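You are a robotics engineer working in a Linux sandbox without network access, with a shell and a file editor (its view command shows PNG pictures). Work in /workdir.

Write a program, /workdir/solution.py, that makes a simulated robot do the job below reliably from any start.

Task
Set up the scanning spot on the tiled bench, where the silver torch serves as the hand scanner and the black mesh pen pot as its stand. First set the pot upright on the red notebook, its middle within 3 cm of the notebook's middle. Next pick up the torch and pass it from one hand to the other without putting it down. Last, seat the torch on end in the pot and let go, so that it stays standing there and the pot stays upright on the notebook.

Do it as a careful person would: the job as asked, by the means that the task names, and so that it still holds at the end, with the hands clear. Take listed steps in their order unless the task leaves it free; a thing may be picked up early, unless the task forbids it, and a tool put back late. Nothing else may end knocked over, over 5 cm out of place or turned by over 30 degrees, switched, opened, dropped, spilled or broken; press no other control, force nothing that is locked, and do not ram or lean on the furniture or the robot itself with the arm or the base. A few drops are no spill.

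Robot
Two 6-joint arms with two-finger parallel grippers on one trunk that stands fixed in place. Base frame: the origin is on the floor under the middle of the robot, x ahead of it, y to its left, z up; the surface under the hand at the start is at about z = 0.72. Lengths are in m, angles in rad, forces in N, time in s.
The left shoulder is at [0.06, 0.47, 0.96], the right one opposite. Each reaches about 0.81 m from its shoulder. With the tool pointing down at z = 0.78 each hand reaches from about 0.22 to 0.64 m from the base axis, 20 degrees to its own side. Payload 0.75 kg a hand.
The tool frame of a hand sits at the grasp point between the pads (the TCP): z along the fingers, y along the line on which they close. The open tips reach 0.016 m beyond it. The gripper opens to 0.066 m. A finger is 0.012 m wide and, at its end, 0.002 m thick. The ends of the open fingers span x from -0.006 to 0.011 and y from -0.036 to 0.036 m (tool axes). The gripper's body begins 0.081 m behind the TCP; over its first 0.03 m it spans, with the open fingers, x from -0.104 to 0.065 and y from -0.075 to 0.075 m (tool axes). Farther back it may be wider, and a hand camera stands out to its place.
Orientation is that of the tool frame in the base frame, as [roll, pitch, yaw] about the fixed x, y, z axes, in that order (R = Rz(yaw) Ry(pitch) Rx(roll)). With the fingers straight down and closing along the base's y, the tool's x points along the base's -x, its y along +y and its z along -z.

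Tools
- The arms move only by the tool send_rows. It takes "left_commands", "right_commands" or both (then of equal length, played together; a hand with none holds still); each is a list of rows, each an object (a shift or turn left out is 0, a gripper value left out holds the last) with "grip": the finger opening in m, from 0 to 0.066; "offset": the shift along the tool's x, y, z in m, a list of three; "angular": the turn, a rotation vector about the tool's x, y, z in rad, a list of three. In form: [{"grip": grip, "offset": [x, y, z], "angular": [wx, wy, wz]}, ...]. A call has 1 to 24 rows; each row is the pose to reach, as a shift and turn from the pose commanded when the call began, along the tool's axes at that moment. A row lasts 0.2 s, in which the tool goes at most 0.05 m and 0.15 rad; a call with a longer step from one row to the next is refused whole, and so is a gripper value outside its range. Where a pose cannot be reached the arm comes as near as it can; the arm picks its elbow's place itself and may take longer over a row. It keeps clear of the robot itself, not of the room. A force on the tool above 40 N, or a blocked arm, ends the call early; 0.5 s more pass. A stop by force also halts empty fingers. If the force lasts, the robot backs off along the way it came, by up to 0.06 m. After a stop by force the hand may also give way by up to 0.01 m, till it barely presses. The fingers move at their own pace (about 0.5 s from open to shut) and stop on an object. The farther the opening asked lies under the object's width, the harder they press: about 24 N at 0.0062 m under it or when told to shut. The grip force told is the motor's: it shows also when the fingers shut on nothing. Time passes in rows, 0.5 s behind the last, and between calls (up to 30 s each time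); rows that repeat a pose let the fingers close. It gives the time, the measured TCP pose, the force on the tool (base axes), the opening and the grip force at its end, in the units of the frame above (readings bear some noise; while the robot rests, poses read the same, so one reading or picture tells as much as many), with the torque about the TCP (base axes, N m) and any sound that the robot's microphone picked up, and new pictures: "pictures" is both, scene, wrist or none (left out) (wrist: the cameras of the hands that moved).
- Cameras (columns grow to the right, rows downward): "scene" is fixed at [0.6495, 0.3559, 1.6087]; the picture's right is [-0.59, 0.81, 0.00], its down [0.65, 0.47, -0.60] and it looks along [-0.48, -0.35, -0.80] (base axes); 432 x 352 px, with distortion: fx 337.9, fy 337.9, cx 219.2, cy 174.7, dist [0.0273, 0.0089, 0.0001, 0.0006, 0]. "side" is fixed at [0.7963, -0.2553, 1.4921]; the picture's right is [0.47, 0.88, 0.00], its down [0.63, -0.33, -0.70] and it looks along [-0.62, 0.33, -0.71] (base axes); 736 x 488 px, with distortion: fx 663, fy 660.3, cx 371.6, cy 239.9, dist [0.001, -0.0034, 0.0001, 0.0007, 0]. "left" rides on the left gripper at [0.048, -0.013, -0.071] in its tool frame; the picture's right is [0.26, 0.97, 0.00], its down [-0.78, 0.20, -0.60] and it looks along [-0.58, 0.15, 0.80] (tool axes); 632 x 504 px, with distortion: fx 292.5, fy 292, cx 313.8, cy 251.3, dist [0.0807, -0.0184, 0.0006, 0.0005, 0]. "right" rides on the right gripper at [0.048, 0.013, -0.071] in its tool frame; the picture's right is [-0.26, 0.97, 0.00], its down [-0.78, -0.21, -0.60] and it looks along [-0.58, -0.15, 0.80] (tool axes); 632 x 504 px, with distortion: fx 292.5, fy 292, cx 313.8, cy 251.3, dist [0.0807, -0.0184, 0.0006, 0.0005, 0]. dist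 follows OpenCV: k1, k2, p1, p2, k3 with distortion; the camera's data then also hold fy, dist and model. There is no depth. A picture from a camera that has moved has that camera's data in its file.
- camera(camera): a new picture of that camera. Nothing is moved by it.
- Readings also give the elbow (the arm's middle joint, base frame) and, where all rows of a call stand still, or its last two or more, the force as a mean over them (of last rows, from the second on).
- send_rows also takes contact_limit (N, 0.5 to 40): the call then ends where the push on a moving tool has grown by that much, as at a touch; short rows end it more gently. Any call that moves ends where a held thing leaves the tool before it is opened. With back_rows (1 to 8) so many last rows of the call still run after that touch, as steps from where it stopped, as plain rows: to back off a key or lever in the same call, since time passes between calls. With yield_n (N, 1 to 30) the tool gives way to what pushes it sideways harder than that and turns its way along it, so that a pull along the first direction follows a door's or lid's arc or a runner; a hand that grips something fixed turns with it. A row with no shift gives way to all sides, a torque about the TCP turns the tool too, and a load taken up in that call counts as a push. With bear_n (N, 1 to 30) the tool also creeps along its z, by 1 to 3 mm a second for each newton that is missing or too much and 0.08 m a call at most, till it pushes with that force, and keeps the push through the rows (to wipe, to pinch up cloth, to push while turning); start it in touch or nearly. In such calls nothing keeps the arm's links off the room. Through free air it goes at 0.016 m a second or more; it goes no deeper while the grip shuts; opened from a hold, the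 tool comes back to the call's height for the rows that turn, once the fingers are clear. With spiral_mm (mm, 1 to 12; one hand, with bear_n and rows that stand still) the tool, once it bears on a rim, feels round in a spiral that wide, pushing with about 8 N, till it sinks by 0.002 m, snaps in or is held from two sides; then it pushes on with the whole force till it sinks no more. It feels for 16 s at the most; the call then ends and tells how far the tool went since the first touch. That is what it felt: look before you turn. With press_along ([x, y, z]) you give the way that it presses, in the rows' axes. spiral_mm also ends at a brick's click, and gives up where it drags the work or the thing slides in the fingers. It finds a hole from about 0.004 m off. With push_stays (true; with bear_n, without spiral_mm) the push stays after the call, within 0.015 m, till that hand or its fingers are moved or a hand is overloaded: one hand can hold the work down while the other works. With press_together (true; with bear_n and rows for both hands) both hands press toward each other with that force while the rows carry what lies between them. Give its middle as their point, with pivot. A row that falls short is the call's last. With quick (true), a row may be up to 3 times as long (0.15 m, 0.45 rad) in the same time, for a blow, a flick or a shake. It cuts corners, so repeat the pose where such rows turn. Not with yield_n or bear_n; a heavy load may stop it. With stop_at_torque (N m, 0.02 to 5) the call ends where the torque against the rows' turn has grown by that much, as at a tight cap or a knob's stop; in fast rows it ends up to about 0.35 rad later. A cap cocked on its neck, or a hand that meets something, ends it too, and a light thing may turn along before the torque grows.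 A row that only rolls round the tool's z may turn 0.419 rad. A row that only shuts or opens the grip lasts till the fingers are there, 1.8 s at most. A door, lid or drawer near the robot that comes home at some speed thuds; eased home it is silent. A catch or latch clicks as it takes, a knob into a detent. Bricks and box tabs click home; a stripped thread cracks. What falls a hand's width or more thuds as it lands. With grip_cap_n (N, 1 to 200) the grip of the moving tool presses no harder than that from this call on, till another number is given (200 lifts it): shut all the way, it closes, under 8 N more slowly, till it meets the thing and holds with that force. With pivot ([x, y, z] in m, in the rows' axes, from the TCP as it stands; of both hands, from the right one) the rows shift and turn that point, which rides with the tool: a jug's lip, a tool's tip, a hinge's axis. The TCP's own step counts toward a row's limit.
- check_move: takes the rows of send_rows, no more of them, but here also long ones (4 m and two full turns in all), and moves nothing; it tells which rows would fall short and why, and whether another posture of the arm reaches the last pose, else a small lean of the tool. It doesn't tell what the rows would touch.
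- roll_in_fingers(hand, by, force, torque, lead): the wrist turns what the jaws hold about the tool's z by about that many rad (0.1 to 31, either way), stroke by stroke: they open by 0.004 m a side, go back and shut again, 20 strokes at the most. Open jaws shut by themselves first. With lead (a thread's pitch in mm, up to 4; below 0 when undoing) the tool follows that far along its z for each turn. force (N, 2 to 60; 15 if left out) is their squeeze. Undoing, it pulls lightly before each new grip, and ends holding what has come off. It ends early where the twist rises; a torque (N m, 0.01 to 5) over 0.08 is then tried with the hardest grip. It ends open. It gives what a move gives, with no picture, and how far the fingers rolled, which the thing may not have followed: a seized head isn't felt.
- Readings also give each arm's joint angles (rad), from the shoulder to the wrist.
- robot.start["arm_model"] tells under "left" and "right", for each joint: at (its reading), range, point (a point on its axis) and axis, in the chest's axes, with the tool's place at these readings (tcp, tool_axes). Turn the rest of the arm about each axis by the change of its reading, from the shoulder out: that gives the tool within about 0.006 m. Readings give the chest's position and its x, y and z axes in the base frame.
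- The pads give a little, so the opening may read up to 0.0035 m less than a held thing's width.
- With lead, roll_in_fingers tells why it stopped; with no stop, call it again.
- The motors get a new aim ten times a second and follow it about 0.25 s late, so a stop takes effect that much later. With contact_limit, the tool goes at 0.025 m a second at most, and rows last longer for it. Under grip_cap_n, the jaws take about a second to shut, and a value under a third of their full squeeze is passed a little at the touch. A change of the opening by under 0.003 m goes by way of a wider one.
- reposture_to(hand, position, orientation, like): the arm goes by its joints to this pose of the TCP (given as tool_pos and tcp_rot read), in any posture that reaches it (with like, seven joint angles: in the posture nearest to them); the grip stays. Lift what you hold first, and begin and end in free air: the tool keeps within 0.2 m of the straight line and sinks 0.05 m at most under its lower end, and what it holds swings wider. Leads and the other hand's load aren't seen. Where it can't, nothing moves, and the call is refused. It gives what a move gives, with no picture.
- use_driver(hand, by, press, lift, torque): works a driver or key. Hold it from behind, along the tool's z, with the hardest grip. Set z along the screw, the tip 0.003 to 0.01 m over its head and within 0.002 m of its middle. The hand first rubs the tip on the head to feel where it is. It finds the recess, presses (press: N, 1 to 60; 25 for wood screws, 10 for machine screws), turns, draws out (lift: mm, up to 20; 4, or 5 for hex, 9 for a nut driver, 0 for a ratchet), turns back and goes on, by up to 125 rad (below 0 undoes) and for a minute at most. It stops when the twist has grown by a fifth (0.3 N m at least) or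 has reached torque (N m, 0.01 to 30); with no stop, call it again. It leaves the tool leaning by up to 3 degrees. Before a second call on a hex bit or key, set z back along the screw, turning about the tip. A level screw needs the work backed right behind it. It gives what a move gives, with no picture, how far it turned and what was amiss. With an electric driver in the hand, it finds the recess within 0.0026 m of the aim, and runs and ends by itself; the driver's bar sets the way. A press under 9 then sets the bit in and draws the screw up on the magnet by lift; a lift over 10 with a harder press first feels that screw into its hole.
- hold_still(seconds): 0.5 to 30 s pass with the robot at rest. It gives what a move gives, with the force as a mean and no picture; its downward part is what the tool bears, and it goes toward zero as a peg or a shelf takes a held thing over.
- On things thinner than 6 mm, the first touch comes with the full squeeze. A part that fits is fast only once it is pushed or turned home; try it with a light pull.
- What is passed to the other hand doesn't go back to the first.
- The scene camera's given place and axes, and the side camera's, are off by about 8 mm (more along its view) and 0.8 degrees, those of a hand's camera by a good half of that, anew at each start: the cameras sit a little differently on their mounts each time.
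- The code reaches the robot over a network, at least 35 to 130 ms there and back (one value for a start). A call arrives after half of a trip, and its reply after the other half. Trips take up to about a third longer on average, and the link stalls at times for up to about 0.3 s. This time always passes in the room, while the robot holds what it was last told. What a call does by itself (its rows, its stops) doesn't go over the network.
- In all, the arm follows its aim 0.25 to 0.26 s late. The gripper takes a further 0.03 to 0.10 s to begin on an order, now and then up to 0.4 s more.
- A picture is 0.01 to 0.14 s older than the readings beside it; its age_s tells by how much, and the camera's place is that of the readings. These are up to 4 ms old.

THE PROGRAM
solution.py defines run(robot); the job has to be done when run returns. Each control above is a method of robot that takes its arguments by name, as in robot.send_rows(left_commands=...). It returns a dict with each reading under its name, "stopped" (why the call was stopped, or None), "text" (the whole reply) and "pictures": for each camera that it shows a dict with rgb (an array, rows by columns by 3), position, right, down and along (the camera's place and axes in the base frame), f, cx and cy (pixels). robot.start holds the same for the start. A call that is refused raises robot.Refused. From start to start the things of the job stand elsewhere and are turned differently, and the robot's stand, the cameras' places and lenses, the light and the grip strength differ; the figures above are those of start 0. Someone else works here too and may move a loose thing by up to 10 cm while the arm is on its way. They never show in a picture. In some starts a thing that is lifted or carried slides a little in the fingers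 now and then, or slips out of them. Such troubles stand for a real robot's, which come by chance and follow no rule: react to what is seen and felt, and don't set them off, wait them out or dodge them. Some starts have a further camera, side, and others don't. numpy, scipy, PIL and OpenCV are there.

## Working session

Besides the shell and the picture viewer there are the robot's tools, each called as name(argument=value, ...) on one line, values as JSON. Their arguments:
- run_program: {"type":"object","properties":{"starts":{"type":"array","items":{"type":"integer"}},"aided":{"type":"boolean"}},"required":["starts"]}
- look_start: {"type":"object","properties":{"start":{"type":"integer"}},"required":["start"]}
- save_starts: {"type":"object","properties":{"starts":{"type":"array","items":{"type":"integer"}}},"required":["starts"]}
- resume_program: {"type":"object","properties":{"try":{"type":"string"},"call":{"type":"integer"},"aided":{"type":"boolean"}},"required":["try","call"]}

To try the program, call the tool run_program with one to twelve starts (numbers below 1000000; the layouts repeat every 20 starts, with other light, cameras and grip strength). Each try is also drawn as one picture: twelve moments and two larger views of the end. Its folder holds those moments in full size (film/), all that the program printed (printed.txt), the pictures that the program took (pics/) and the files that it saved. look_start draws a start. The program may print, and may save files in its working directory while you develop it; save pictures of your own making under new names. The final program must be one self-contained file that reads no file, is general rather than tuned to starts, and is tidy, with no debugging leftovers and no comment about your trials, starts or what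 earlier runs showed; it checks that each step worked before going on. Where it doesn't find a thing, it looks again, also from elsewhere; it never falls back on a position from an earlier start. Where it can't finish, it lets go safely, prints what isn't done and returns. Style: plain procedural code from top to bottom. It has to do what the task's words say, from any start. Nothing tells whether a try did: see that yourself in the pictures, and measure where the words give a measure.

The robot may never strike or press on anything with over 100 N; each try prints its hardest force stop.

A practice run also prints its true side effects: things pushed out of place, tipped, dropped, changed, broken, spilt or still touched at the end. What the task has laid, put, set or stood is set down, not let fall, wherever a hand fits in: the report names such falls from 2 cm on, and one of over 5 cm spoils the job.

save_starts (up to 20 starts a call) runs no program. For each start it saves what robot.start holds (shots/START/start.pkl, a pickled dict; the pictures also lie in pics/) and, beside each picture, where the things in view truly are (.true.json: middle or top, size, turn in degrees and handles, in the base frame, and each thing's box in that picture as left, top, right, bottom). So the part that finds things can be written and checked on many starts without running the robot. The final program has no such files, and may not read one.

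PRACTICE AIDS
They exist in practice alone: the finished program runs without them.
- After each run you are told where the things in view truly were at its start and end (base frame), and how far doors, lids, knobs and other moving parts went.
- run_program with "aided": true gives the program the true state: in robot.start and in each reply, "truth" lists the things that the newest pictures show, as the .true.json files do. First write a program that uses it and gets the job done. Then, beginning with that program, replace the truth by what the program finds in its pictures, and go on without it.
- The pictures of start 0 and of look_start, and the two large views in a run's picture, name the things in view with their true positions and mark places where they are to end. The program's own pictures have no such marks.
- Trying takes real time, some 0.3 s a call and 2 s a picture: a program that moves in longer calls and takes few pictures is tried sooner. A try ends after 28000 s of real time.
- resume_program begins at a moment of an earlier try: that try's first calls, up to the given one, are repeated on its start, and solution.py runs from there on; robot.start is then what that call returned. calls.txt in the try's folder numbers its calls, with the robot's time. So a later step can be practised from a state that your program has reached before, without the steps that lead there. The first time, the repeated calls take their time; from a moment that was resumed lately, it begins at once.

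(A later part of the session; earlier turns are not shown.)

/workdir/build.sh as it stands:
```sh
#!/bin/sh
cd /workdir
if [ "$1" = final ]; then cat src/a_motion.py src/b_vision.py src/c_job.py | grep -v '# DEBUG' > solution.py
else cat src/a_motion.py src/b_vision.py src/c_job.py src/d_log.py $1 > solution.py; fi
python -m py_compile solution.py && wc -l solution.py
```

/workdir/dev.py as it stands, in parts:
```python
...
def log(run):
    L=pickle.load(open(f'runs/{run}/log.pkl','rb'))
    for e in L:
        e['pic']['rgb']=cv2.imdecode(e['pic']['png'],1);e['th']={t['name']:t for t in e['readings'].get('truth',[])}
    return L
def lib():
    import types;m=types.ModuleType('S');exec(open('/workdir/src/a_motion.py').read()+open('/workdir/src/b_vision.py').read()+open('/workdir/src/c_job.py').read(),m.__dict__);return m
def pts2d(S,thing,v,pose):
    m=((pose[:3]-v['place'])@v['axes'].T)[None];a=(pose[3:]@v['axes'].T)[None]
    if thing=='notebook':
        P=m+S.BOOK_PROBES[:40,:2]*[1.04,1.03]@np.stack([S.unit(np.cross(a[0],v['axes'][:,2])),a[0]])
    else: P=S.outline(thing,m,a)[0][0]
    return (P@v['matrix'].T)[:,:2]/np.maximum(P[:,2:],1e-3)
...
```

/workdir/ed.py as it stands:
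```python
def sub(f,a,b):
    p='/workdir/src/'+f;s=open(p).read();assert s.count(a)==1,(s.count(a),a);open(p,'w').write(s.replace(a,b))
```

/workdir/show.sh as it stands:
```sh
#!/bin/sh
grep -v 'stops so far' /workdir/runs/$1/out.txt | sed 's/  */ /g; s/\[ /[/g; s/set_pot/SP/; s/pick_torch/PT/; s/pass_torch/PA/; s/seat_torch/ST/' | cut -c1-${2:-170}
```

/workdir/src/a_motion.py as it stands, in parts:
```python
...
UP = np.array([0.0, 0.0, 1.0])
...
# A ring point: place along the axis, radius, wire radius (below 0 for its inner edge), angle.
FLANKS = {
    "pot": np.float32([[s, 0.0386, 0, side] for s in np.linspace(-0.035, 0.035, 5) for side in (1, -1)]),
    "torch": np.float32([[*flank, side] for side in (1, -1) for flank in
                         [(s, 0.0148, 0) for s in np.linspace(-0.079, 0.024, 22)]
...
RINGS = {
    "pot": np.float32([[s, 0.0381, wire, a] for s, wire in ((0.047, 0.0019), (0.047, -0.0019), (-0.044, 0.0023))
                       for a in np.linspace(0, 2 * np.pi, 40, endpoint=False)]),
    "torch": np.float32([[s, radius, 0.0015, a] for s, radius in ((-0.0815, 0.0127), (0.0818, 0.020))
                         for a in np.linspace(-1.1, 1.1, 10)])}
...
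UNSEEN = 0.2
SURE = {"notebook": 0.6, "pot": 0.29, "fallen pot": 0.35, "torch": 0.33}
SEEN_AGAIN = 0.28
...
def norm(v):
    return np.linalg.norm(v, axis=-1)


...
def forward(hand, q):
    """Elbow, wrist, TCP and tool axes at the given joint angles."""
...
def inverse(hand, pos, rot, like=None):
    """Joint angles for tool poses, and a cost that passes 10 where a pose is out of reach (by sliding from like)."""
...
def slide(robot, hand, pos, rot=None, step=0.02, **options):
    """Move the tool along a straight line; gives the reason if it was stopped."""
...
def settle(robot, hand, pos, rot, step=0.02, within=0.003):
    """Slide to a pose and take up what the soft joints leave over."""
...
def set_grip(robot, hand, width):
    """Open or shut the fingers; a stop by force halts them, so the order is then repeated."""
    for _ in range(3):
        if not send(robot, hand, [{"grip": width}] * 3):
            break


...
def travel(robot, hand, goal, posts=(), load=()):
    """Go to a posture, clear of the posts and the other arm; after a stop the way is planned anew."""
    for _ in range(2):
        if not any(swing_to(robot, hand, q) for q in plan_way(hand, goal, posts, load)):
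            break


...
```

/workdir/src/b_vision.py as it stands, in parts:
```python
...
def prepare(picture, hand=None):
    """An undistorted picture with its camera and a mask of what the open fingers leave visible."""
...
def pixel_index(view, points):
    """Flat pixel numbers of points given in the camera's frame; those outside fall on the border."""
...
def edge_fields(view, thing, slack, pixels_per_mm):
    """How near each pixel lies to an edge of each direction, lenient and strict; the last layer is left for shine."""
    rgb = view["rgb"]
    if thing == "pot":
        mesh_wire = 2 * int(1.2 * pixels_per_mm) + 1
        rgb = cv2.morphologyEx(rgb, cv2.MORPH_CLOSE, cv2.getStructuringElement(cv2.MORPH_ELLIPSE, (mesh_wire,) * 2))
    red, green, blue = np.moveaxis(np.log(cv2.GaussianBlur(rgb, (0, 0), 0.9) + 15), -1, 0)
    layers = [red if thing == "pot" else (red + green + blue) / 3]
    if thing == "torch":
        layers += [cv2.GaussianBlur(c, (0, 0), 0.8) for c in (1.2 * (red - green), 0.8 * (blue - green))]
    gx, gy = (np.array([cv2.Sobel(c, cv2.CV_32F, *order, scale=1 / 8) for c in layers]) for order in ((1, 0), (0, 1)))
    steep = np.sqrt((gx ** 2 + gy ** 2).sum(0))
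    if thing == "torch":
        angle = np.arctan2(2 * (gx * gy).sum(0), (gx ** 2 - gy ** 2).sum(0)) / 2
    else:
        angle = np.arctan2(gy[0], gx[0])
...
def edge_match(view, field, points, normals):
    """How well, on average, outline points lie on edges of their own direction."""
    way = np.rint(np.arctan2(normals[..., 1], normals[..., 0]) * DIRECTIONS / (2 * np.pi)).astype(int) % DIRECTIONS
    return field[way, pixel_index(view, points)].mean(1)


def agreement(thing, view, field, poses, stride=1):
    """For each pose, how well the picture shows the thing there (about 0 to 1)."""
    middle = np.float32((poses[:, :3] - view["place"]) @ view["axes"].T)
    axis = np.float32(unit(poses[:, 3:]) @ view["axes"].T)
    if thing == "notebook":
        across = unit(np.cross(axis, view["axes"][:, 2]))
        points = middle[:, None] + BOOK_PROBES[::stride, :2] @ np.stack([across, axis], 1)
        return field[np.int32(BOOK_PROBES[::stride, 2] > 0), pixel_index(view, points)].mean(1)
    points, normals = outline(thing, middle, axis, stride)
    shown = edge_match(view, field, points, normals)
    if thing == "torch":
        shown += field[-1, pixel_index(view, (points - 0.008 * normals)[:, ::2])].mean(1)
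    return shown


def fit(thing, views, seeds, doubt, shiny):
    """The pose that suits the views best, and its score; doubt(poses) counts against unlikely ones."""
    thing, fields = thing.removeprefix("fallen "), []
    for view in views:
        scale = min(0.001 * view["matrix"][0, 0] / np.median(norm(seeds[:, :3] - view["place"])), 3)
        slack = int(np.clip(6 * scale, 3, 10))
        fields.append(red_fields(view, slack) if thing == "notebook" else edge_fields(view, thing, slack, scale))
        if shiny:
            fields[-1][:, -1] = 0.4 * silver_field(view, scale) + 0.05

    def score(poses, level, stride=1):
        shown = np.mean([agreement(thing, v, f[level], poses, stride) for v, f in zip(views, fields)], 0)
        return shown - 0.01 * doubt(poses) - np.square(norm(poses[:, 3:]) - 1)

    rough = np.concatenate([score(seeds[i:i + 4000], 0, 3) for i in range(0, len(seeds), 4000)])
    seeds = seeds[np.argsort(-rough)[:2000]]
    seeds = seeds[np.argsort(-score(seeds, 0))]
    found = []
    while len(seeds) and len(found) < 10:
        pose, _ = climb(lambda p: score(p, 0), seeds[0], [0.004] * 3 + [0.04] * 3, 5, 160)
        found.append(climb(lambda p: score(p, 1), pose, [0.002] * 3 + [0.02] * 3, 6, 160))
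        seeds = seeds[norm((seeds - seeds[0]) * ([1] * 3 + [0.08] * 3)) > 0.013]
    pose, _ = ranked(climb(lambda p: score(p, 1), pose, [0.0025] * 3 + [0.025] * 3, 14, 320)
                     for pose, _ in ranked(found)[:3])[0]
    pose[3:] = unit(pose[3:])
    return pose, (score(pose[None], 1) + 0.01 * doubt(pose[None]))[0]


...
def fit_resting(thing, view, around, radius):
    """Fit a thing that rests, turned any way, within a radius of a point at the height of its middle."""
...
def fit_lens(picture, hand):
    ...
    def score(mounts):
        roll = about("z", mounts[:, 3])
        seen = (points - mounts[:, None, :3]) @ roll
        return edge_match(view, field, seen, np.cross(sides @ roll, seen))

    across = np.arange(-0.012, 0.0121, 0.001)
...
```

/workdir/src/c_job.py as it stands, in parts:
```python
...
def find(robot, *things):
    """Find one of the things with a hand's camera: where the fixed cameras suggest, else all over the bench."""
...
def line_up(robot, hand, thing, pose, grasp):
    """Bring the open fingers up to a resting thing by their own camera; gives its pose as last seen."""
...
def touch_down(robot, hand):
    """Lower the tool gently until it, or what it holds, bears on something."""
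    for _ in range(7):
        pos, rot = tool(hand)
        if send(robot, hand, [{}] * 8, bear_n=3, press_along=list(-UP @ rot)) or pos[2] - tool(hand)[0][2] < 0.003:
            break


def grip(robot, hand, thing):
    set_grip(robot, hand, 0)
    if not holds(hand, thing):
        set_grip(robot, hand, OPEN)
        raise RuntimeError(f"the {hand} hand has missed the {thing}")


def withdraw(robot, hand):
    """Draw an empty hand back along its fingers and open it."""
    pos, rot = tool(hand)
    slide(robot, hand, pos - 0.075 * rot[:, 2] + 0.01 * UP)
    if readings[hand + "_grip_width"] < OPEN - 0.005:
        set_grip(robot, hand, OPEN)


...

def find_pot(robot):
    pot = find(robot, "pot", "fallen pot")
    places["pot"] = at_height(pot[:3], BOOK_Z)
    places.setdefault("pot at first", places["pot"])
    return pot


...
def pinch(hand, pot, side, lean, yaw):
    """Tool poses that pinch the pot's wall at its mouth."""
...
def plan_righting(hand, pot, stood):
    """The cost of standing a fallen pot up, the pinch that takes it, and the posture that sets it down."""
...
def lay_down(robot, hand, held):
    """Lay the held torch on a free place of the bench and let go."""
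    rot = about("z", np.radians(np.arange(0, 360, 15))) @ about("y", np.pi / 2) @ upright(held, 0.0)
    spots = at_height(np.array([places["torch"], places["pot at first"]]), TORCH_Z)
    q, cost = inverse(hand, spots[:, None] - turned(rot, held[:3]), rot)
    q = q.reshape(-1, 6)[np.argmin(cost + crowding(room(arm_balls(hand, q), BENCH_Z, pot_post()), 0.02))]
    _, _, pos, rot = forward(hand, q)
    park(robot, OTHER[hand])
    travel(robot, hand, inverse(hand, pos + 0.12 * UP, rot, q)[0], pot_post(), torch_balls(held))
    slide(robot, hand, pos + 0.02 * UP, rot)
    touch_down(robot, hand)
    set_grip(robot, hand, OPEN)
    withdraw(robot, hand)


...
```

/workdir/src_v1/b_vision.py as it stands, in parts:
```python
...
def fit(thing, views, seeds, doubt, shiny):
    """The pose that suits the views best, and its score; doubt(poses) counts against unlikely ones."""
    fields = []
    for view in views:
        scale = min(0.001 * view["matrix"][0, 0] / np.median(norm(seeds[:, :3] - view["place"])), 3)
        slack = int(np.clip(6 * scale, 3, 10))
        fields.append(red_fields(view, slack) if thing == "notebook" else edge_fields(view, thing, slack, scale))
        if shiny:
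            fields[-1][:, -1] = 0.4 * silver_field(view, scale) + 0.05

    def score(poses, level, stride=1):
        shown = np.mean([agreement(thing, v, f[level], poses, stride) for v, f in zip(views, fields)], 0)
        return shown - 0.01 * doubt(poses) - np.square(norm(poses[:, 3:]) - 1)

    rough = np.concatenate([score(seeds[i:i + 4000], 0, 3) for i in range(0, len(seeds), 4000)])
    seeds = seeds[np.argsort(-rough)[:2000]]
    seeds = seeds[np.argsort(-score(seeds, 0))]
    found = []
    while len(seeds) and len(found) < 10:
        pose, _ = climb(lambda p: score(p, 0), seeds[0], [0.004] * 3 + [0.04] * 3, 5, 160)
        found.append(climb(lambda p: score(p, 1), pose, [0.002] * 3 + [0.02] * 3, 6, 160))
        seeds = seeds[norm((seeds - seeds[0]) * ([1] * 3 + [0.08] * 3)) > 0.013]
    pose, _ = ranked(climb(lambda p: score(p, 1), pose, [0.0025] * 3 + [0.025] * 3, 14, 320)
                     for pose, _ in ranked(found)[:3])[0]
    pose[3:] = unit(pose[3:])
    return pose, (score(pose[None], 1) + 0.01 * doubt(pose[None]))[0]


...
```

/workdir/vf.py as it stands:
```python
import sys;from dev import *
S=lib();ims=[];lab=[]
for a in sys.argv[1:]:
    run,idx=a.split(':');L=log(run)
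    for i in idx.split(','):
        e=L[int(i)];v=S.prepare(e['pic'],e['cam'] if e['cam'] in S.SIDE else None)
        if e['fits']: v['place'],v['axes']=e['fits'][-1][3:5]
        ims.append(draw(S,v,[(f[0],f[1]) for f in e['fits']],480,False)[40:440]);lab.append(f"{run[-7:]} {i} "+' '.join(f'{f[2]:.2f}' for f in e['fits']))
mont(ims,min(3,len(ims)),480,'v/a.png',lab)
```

View /workdir/v/a.png

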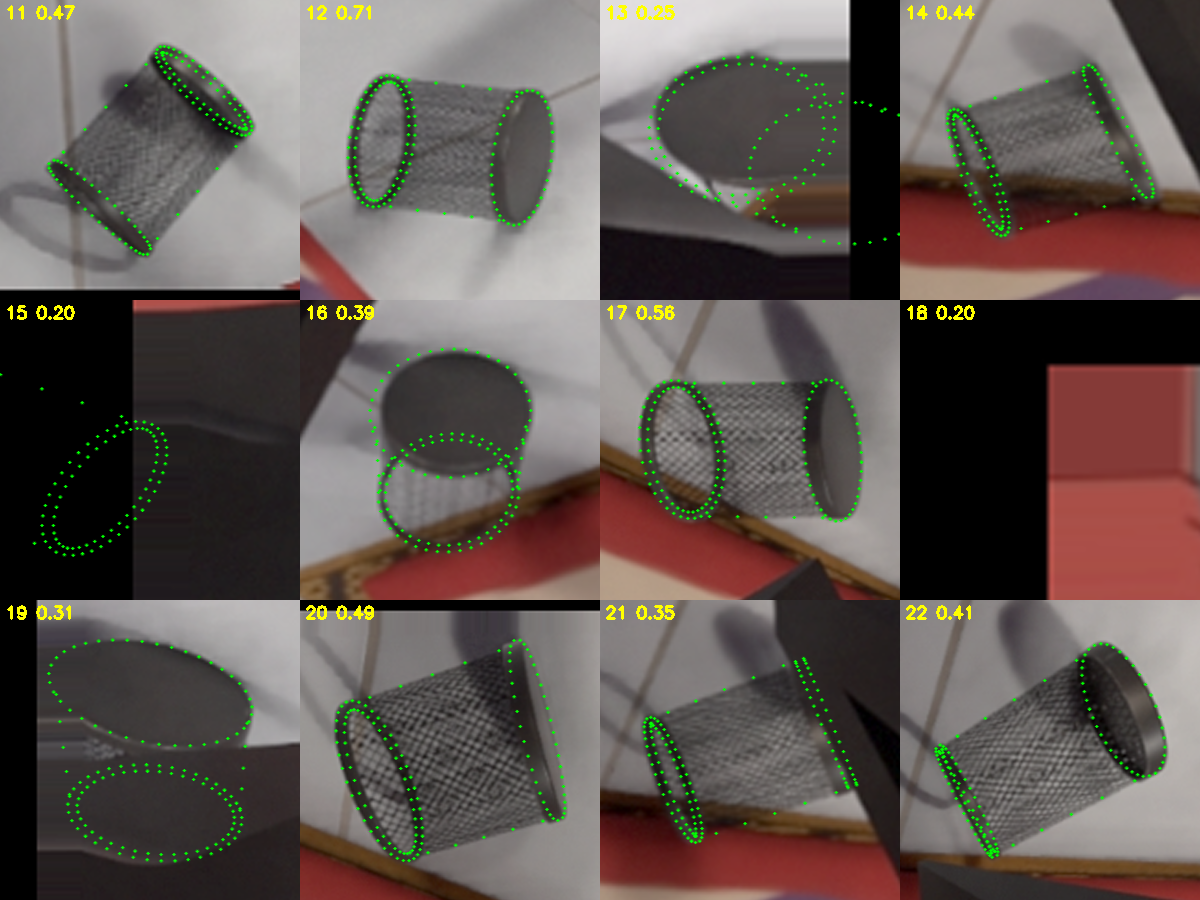

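```bash
cd /workdir && sed -i "s/S.outline(thing,m,a)/S.outline(thing.split()[-1],m,a)/" dev.py && for s in 62 68; do ./show.sh 023_start$s 170 | sed 's/ t\[.*//' | awk '/tipped/{f=1} f' | grep -E 'right_pot|FIT.*find.* pot|righting' | cut -c1-130 | head -34; echo; done; python vf.py 023_start63:14,15,81
```

```text
 FIT #12 side SP>find pot 0.71 [431 -163 789] [0.02 0. 1. ] err [9 7 20]
 FIT #12 side SP>find fallen pot 0.47 [431 -144 769] [0.01 1. 0.06] 
 FIT #12 side SP>find pot 0.71 [431 -165 779] [0.01 0.04 1. ] err [9 5 10]
 FIT #12 side SP>find fallen pot 0.54 [429 -170 775] [-0.35 -0.93 -0.14] 
 FIT #13 right SP>find>look_at pot 0.63 [412 -159 775] [0.03 -0.07 1. ] err [-10 11 6]
 FIT #13 right SP>find>look_at fallen pot 0.31 [339 -115 764] [0.83 -0.55 -0.05] 

 FIT #12 side SP>find pot 0.68 [433 -218 773] [0. -0.01 1. ] err [4 -6 4]
 FIT #12 side SP>find fallen pot 0.41 [290 -304 767] [0.01 -1. -0.05] 
 FIT #12 side SP>find pot 0.71 [436 -201 771] [0.02 0.02 1. ] err [7 11 2]
 FIT #12 side SP>find fallen pot 0.44 [314 201 767] [0. 1. 0.07] 
 FIT #13 right SP>find>look_at pot 0.68 [433 -226 768] [-0.03 0.05 1. ] err [4 -14 -1]
 FIT #13 right SP>find>look_at fallen pot 0.25 [362 -53 764] [-1. -0.04 0. ] 
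```

View /workdir/v/a.png

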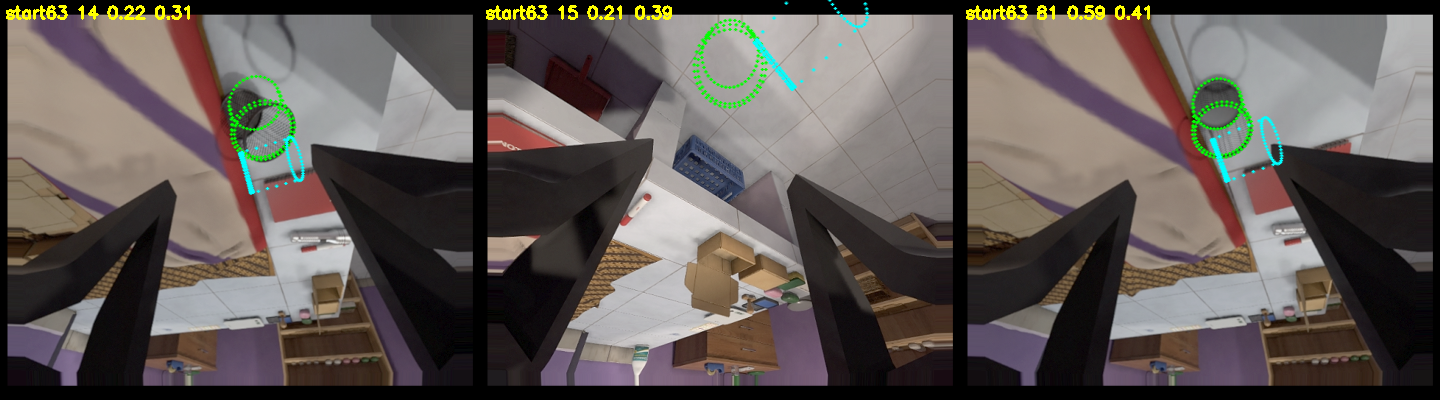

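```bash
cd /workdir && python - <<'E'
from ed import sub
A,B,C='a_motion.py','b_vision.py','c_job.py'
sub(B,'''    thing, fields = thing.removeprefix("fallen "), []
''','''    fields = []
''')
sub(B,'''    if thing == "pot":
        mesh_wire''','''    if thing in POTS:
        mesh_wire''')
sub(B,'''layers = [red if thing == "pot" else''','''layers = [red if thing in POTS else''')
sub(C,'find(robot, "pot", "fallen pot")','find(robot, *POTS)')
sub(A,'''FLANKS = {
    "pot": np.float32([[s, 0.0386, 0, side] for s in np.linspace(-0.035, 0.035, 5) for side in (1, -1)]),
''','''POTS = ("pot", "fallen pot")
POT_RINGS = ((0.047, 0.0381, 0.0019), (0.047, 0.0381, -0.0019), (-0.044, 0.0381, 0.0023))
FLANKS = {
    "pot": np.float32([[s, 0.0386, 0, side] for s in np.linspace(-0.035, 0.035, 5) for side in (1, -1)]),
    "fallen pot": np.float32([[s, 0.0386, 0, side] for s in np.linspace(-0.04, 0.04, 28) for side in (1, -1)]),
''')
sub(A,'''    "pot": np.float32([[s, 0.0381, wire, a] for s, wire in ((0.047, 0.0019), (0.047, -0.0019), (-0.044, 0.0023))
                       for a in np.linspace(0, 2 * np.pi, 40, endpoint=False)]),
''','''    "pot": np.float32([[*ring, a] for ring in POT_RINGS for a in np.radians(np.arange(0, 360, 9))]),
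    "fallen pot": np.float32([[*ring, a] for ring in POT_RINGS for a in np.radians(np.arange(0, 360, 18))]),
''')
E
cat > t25.py <<'E'
from dev import *
import sys
from multiprocessing import Pool
def one(run):
    S=lib();L=log(run);out=[]
    for i,e in enumerate(L[:24]):
        if 'find' not in e['tag']: continue
        v=S.prepare(e['pic'],e['cam'] if e['cam'] in S.SIDE else None);t=e['th']['pen pot'];c=np.array(t['centre'])
        if e['cam'] in S.SIDE: a=v['axes'][2]-.35*v['axes'][1];spot=v['place']+a*(.766-v['place'][2])/a[2];r=.22
        elif i in(0,1,11,12): spot,r=np.array([.45,.02,.766]),.6
        else: continue
        p,s=S.fit_resting('fallen pot',v,spot,r)
        out.append(('w' if e['cam'] in S.SIDE else 'f')+('T' if t['tilt']>80 else 'u' if 1 else '')*int(S.norm(p[:3]-c)<.05)+f'{s:.2f}'[1:]+(f"({p[3]:.1f})" if t['tilt']>80 and S.norm(p[:3]-c)<.05 else ''))
    return run+' '+' '.join(out)
if __name__=='__main__':
    for o in Pool(2).map(one,sys.argv[1:]): print(o)
E
python t25.py 022_start107 023_start63 023_start62 023_start68 019_start81 019_start84 019_start85 019_start86 018_start78 018_start80
```

```text
022_start107 fu.42 fu.69 wu.40 w.32 w.30 fT.57(-0.6) fT.74(0.6) w.27 w.36 w.37 w.36 wT.56(0.6) w.36 w.26 wT.59(0.6) wT.43(0.6) wT.53(0.6)
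023_start63 fu.47 f.44 w.32 w.28 w.31 fu.37 fu.60 w.35 w.29 w.43 w.32 w.35 wu.29
023_start62 fu.42 fu.54 w.28 w.38 w.32 fu.41 fu.56 w.32
023_start68 f.35 fu.45 w.37 w.29 w.33 fu.37 fu.46 w.29
019_start81 fu.58 w.37 w.31 w.28
019_start84 f.44 w.31 w.32 w.30
019_start85 fu.44 w.30 w.31 w.29
019_start86 fu.49 w.39 w.31 w.39 w.32 w.32
018_start78 f.45 fu.45 w.30 w.29 w.29 f.38 fu.42 w.33 w.31
018_start80 fu.51 fu.55 w.33 w.33 fu.49 fu.67 wu.40
```

```bash
cd /workdir && python - <<'E'
from ed import sub
A,B,C='a_motion.py','b_vision.py','c_job.py'
sub(A,'for s in np.linspace(-0.04, 0.04, 28) for side in (1, -1)]','for side in (1, -1) for s in np.linspace(-0.04, 0.04, 24)]')
sub(A,'np.arange(0, 360, 18)','np.arange(0, 360, 15)')
sub(B,'''    """How well, on average, outline points lie on edges of their own direction."""''','''    """How well each outline point lies on an edge of its own direction."""''')
sub(B,'''    return field[way, pixel_index(view, points)].mean(1)''','''    return field[way, pixel_index(view, points)]''')
sub(B,'''    shown = edge_match(view, field, points, normals)
    if thing == "torch":
        shown += field[-1, pixel_index(view, (points - 0.008 * normals)[:, ::2])].mean(1)
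    return shown
''','''    shown = edge_match(view, field, points, normals)
    if thing == "torch":
        return shown.mean(1) + field[-1, pixel_index(view, (points - 0.008 * normals)[:, ::2])].mean(1)
    if thing == "fallen pot":
        # Any straight edge passes for a flank or an edge-on ring, so both flanks and all three rings must show.
        return shown.mean(1) - shown.reshape(len(poses), 5, -1).mean(2).std(1)
    return shown.mean(1)
''')
sub(B,'''np.cross(sides @ roll, seen))
''','''np.cross(sides @ roll, seen)).mean(1)
''')
E
python t25.py 022_start107 023_start63 023_start62 023_start68 019_start81 019_start84 019_start85 019_start86 018_start78 018_start80
```

```text
022_start107 fu.28 fu.63 wu.26 w.19 w.20 fT.33(-0.6) fT.68(0.6) w.12 w.20 w.17 w.19 wT.46(0.6) w.20 w.18 wT.43(0.6) wT.28(0.6) wT.33(0.6)
023_start63 fu.41 f.22 w.18 wu.22 w.16 f.22 fu.58 w.21 wu.17 w.26 w.17 w.21 w.18
023_start62 fu.35 fu.46 w.20 w.20 w.17 fu.40 fu.49 wu.17
023_start68 f.20 fu.38 w.16 w.17 w.18 f.20 fu.38 w.19
019_start81 fu.48 w.17 w.22 w.19
019_start84 fu.26 wu.20 wu.20 w.21
019_start85 f.31 w.17 wu.25 w.21
019_start86 fu.26 w.17 w.17 w.23 w.20 w.21
018_start78 f.26 fu.24 w.16 w.16 w.16 f.23 fu.25 w.19 wu.20
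018_start80 fu.42 fu.47 w.20 wu.25 fu.24 fu.51 wu.26
```

```bash
cd /workdir && python - <<'E'
from ed import sub
A,B,C='a_motion.py','b_vision.py','c_job.py'
sub(A,'"fallen pot": 0.35','"fallen pot": 0.3')
sub(C,'''def find_pot(robot):
    pot = find(robot, *POTS)
''','''def find_pot(robot):
    """Find the pot and note its place; after the first time it may have fallen over."""
    pot = find(robot, *POTS) if "pot" in places else find(robot, "pot")
''')
E
cat > x_tip.py <<'E'

_carry=carry_pot;_T=[1]
def carry_pot(robot,hand,pot,goal,choice):
    if not _T: return _carry(robot,hand,pot,goal,choice)
    _T.pop();rng=np.random.default_rng(int(abs(pot[0])*1e6))
    while 1:
        a=rng.uniform(0,7);ly=np.r_[pot[:2],.76,np.cos(a),np.sin(a),0];cost,_,c1,q=plan_righting.__closure__[0].cell_contents(hand,ly,pot)
        if cost<12: break
    print('TIP',ly,cost,c1)
    ys=np.radians(np.arange(0,360,10));c2=min(([c1[0],c1[1],y] for y in ys),key=lambda c:norm(pinch(hand,pot,*np.array(c))[0]-forward(hand,q)[2]));c2=np.array(c2)
    pot=line_up(robot,hand,'pot',pot,lambda p:pinch(hand,p,*c2));pos,rot=pinch(hand,pot,*c2)
    settle(robot,hand,pos+.05*UP,rot);settle(robot,hand,pos,rot,.01,.005);grip(robot,hand,'pot');slide(robot,hand,pos+.12*UP)
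    pos,rot=pinch(hand,ly,*c1);travel(robot,hand,inverse(hand,pos+.1*UP,rot,inverse(hand,pos,rot)[0])[0]);slide(robot,hand,pos+.02*UP,rot);touch_down(robot,hand)
    set_grip(robot,hand,.04);withdraw(robot,hand)
    raise RuntimeError('tipped')
def pick_torch(*a): raise KeyError('enough')
E
./build.sh x_tip.py
```

```text
1104 solution.py
```

run_program(starts=[67,61,63,70], aided=true)

```text
start 67: the program ran to its end; ended at 124 s after 70 calls; force stops 0; side effects: none; picture: runs/024_start67/film.png
truly, at the start (base frame, m): pen pot middle [0.424, -0.123, 0.769], turned -58.0 degrees; notebook middle [0.47, 0.059, 0.726], turned -99.0 degrees; torch middle [0.441, 0.236, 0.742], turned 33.0 degrees; low wooden cupboard middle [1.197, -0.912, 0.95], turned -90.0 degrees; marker pen middle [0.48, 0.386, 0.729], turned 0.0 degrees
truly, at the end (base frame, m): pen pot middle [0.449, 0.057, 0.782], turned -2.0 degrees; notebook middle [0.47, 0.059, 0.726], turned -99.0 degrees; torch middle [0.441, 0.236, 0.742], turned 33.0 degrees; low wooden cupboard middle [1.197, -0.912, 0.95], turned -90.0 degrees; marker pen middle [0.48, 0.386, 0.729], turned 0.0 degrees
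truly, parts that move: first lid wing of the open box turns from 90 (shut) to 0 (open) degrees: 6 at the start, 6 to 6 on the way, 6 at the end; first side wall of the open box turns from 90 (shut) to 0 (open) degrees: 90 at the start, 90 to 90 on the way, 90 at the end; tuck flap of the open box turns from 90 (shut) to 0 (open) degrees: 4 at the start, 4 to 4 on the way, 4 at the end
TIP [ 0.413 -0.13   0.76  -0.35   0.937  0.   ] 3.8809787582178803 [ 1.    -0.873  3.316]
Trying again: the right hand has missed the pot.
CRASH Tra

start 61: the program ran to its end; ended at 180 s after 107 calls; force stops 0; side effects: none; picture: runs/024_start61/film.png
truly, at the start (base frame, m): pen pot middle [0.396, -0.203, 0.769], turned -86.0 degrees; notebook middle [0.305, 0.031, 0.726], turned 6.0 degrees; torch middle [0.296, 0.343, 0.742], turned -158.0 degrees; low wooden cupboard middle [1.047, -0.762, 0.95], turned -90.0 degrees; marker pen middle [0.33, 0.439, 0.729], turned 0.0 degrees
truly, at the end (base frame, m): pen pot middle [0.307, 0.047, 0.782], turned -172.0 degrees; notebook middle [0.305, 0.031, 0.726], turned 6.0 degrees; torch middle [0.296, 0.343, 0.742], turned -158.0 degrees; low wooden cupboard middle [1.047, -0.762, 0.95], turned -90.0 degrees; marker pen middle [0.33, 0.439, 0.729], turned 0.0 degrees
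truly, parts that move: upper wooden drawer slides from 0 (shut) to 280 (open) mm: 0 at the start, 0 to 0 on the way, 0 at the end; fifth panel of the long strip turns from 0 (shut) to 90 (open) degrees: -15.1 at the start, -15.1 to -15.1 on the way, -15.1 at the end; lower wooden drawer slides from 0 (shut) to 280 (open) mm: 0 at the start, 0 to 0 on the way, 0 at the end; fourth panel of the long strip turns from 0 (shut) to 90 (open) degrees: 34.8 at the start, 34.8 to 34.8 on the way, 34.8 at the end; second panel of the long strip turns from 0 (shut) to 90 (open) degrees: -17.9 at the start, -17.9 to -17.9 on the way, -17.9 at the end; first panel of the long strip turns from 0 (shut) to 90 (open) degrees: 49.9 at the start, 49.9 to 49.9 on the way, 49.9 at the end; third panel of the short strip turns from 0 (shut) to 90 (open) degrees: 16.4 at the start, 16.4 to 16.4 on the way, 16.4 at the end
TIP [ 0.386 -0.217  0.76  -0.323 -0.946  0.   ] 1.4694920001572376 [ 1.    -0.349  6.109]
Trying again: tipped.
CRASH Tra

start 63: the program ran to its end; ended at 179 s after 102 calls; force stops 0; side effects: none; picture: runs/024_start63/film.png
truly, at the start (base frame, m): pen pot middle [0.323, -0.211, 0.769], turned 63.0 degrees; notebook middle [0.447, 0.014, 0.726], turned 46.0 degrees; torch middle [0.562, 0.148, 0.742], turned 123.0 degrees; low wooden cupboard middle [0.202, -1.208, 0.95], turned -135.0 degrees; marker pen middle [0.606, 0.21, 0.729], turned -45.0 degrees; striped cushion middle [0.547, -0.344, 0.75]
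truly, at the end (base frame, m): pen pot middle [0.452, 0.012, 0.782], turned -146.0 degrees; notebook middle [0.447, 0.014, 0.726], turned 46.0 degrees; torch middle [0.562, 0.148, 0.742], turned 123.0 degrees; low wooden cupboard middle [0.202, -1.208, 0.95], turned -135.0 degrees; striped cushion middle [0.547, -0.344, 0.75]; marker pen middle [0.606, 0.21, 0.729], turned -45.0 degrees
truly, parts that move: first side wall of the second blank turns from 90 (shut) to 0 (open) degrees: -0 at the start, -0 to -0 on the way, -0 at the end; first front ear of the second blank turns from 90 (shut) to 0 (open) degrees: 0 at the start, 0 to 0 on the way, 0 at the end
TIP [ 0.319 -0.216  0.76  -0.53   0.848  0.   ] 2.4725148842446965 [-1.    -0.611  5.236]
Trying again: tipped.
CRASH Tra

start 70: the program ran to its end; ended at 169 s after 101 calls; force stops 0; side effects: none; picture: runs/024_start70/film.png
truly, at the start (base frame, m): pen pot middle [0.327, -0.155, 0.769], turned -128.0 degrees; notebook middle [0.338, 0.033, 0.726], turned 107.0 degrees; torch middle [0.342, 0.35, 0.742], turned -100.0 degrees; low wooden cupboard middle [1.047, -0.862, 0.95], turned -90.0 degrees; marker pen middle [0.33, 0.461, 0.729], turned 0.0 degrees
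truly, at the end (base frame, m): pen pot middle [0.339, 0.044, 0.782], turned -107.0 degrees; notebook middle [0.338, 0.033, 0.726], turned 107.0 degrees; torch middle [0.342, 0.35, 0.742], turned -100.0 degrees; low wooden cupboard middle [1.047, -0.862, 0.95], turned -90.0 degrees; marker pen middle [0.33, 0.461, 0.729], turned 0.0 degrees
truly, parts that move: first lid wing of the open box turns from 90 (shut) to 0 (open) degrees: 6 at the start, 6 to 6 on the way, 6 at the end; tuck flap of the open box turns from 90 (shut) to 0 (open) degrees: 4 at the start, 4 to 4 on the way, 4 at the end
TIP [ 0.31  -0.143  0.76   0.03  -1.     0.   ] 1.3773299761174438 [-1.    -0.349  1.396]
Trying again: tipped.
CRASH Tra
```

```bash
cd /workdir && for s in 61 63 70; do ./show.sh 024_start$s 170 | sed 's/ t\[.*//; s/SP>right_pot/RP/; s/ F\[[^]]*\]//' | awk '/tipped/{f=1} f' | grep -E 'RP|FIT.*look_at fallen' | grep -v 'line_up>' | cut -c1-130 | head -24; echo; done;  ./show.sh 024_start67 170 | sed 's/ t\[.*//; s/SP>carry_pot/CP/; s/ F\[[^]]*\]//' | grep -E 'CP>grip|pot_offset \[|touch_down|CP rows'
```

```text
 FIT #13 right SP>find>look_at fallen pot 0.37 [355 -226 757] [0.01 -1. 0.03] 
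 FIT #14 right RP>line_up fallen pot 0.20 [343 -317 767] [-0.73 -0.68 -0.03] 
 FIT #14 right RP>line_up fallen pot 0.40 [375 -221 747] [-0.02 -1. 0.05] 
 FIT #15 right RP>line_up fallen pot 0.22 [375 -166 758] [-0.03 -1. -0.03] 
 FIT #15 right RP>line_up fallen pot 0.38 [375 -220 747] [-0.01 -1. 0.07] 
 89.9 RP>settle rows r [394 -294 787] g66.0 p[364 -214 759]t90
 91.7 RP>settle rows r [405 -253 773] g66.0 p[364 -214 759]t90
 93.3 RP>grip rows r [405 -252 772] g4.9 p[366 -214 759]t90
 95.2 RP rows r [403 -252 861] g4.6 p[363 -214 846]t89
 97.0 RP>travel repo r [552 -299 907] g3.9 p[540 -256 876]t72
 98.1 RP>travel repo r [591 -330 949] g3.9 p[591 -288 918]t71
 99.2 RP>travel repo r [604 -351 1021] g3.9 p[611 -306 990]t71
 101.5 RP>travel repo r [404 -252 866] g3.8 p[386 -217 826]t2
 103.1 RP>settle rows r [400 -251 830] g3.8 p[381 -215 790]t2
 105.3 RP>touch_down rows r [400 -251 817] g3.8 p[381 -216 777]t3
 107.4 RP>touch_down rows r [401 -250 811] g3.8 p[382 -215 770]t2
 109.6 RP>touch_down rows r [401 -250 810] g3.8 p[382 -215 770]t2
 110.9 RP rows r [400 -250 809] g49.6 p[381 -215 769]t0
 112.9 RP rows r [408 -244 892] g49.6 p[381 -215 769]t0
 114.7 RP rows r [408 -245 892] g65.3 p[381 -215 769]t0
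 FIT #18 right SP>find>look_at fallen pot 0.20 [586 -329 763] [0.67 -0.74 0.05] 

 FIT #13 right SP>find>look_at fallen pot 0.45 [273 -155 760] [-0.14 0.99 -0.05] 
 71.7 RP>park>travel repo r [401 -344 1099] g65.9 p[274 -150 760]t90
 FIT #14 left RP>line_up fallen pot 0.39 [290 -147 768] [-0.28 0.96 0.02] 
 FIT #14 left RP>line_up fallen pot 0.39 [290 -147 768] [-0.28 0.96 0.02] 
 FIT #15 left RP>line_up fallen pot 0.38 [288 -147 768] [-0.29 0.96 0.02] 
 FIT #15 left RP>line_up fallen pot 0.38 [288 -147 768] [-0.29 0.96 0.02] 
 85.8 RP>settle rows l [254 -84 827] g66.3 p[274 -150 760]t90
 86.9 RP>settle rows l [253 -83 810] g66.3 p[274 -150 760]t90
 88.8 RP>settle rows l [253 -123 793] g66.3 p[274 -150 759]t91
 90.4 RP>grip rows l [254 -124 794] g7.2 p[275 -154 763]t86
 92.5 RP rows l [249 -121 869] g4.1 p[266 -141 822]t68
 94.3 RP>travel repo l [294 -123 862] g3.7 p[325 -141 828]t67
 95.5 RP>travel repo l [340 -118 868] g3.8 p[379 -134 850]t67
 96.7 RP>travel repo l [374 -102 870] g3.8 p[417 -119 866]t64
 97.8 RP>travel repo l [401 -83 880] g3.8 p[444 -103 885]t61
 100.2 RP>travel repo l [428 48 849] g3.8 p[462 18 823]t23
 101.5 RP>settle rows l [429 48 834] g3.8 p[464 17 808]t24
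 103.7 RP>touch_down rows l [431 43 831] g3.8 p[467 12 808]t25
 105.2 RP rows l [432 43 831] g49.6 p[479 19 786]t6
 107.2 RP rows l [410 36 908] g49.6 p[470 13 782]t0
 108.7 RP rows l [410 35 910] g65.5 p[470 13 782]t0
 FIT #18 left SP>find>look_at fallen pot 0.18 [473 -9 759] [0.76 -0.65 0.01] 

 FIT #13 right SP>find>look_at fallen pot 0.40 [275 -119 762] [0.11 -0.99 -0.04] 
 FIT #14 right RP>line_up fallen pot 0.40 [315 -148 764] [0.05 -1. 0.03] 
 FIT #14 right RP>line_up fallen pot 0.40 [315 -148 764] [0.05 -1. 0.03] 
 FIT #15 right RP>line_up fallen pot 0.39 [314 -143 766] [0.09 -1. 0.01] 
 FIT #15 right RP>line_up fallen pot 0.39 [315 -144 766] [0.06 -1. 0.02] 
 91.3 RP>settle rows r [344 -217 810] g65.8 p[291 -136 760]t90
 92.3 RP>settle rows r [342 -215 804] g65.8 p[291 -136 760]t90
 94.1 RP>settle rows r [348 -175 786] g65.8 p[291 -136 760]t90
 95.7 RP>grip rows r [348 -174 786] g5.8 p[297 -137 760]t90
 97.7 RP rows r [349 -175 878] g5.8 p[301 -138 848]t88
 99.7 RP>travel repo r [503 -160 965] g5.7 p[483 -111 928]t80
 100.9 RP>travel repo r [542 -163 1031] g5.6 p[534 -111 998]t82
 102.1 RP>travel repo r [545 -168 1130] g5.7 p[547 -113 1104]t86
 104.5 RP>travel repo r [336 -173 865] g5.6 p[317 -150 827]t3
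 106.3 RP>settle rows r [334 -173 830] g5.6 p[315 -150 792]t3
 108.4 RP>touch_down rows r [334 -173 819] g5.6 p[315 -150 780]t3
 110.6 RP>touch_down rows r [334 -172 809] g5.6 p[315 -150 771]t2
 112.8 RP>touch_down rows r [334 -172 808] g5.3 p[314 -150 770]t2
 114.4 RP rows r [333 -174 804] g50.5 p[315 -150 769]t0
 116.3 RP rows r [343 -163 887] g50.5 p[315 -150 769]t0
 117.7 RP rows r [343 -163 888] g65.5 p[315 -150 769]t0
 FIT #18 right SP>find>look_at fallen pot 0.20 [260 -20 766] [-1. 0.01 0. ] 

 37.8 CP>grip rows r [394 -153 811] g15.4 p[416 -124 771]t3
 39.4 CP>grip rows r [393 -153 809] g65.4 p[427 -116 772]t4
 92.3 CP>carry_pot>touch_down rows r [424 90 822] g2.6 p[461 89 789]t13
 94.5 CP>carry_pot>touch_down rows r [424 90 822] g2.6 p[461 90 789]t13
 PLAN pot_offset [0.008 0.033 -0. ]
 107.4 CP>carry_pot>touch_down rows r [419 63 841] g2.6 p[457 63 810]t15
 109.6 CP>carry_pot>touch_down rows r [420 63 822] g2.6 p[458 64 790]t15
 111.8 CP>carry_pot>touch_down rows r [420 64 822] g2.6 p[458 64 790]t15
 PLAN pot_offset [0.005 0.01 -0. ]
 PLAN pot_offset [-0.019 -0. -0. ]
```

```bash
cd /workdir && ./build.sh final && awk 'length>120' solution.py; grep -nE 'DEBUG|truth|open\(|pickle' solution.py; cp solution.py solution_v2.py; rm -rf src_v2; cp -r src src_v2
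```

```text
1038 solution.py
```

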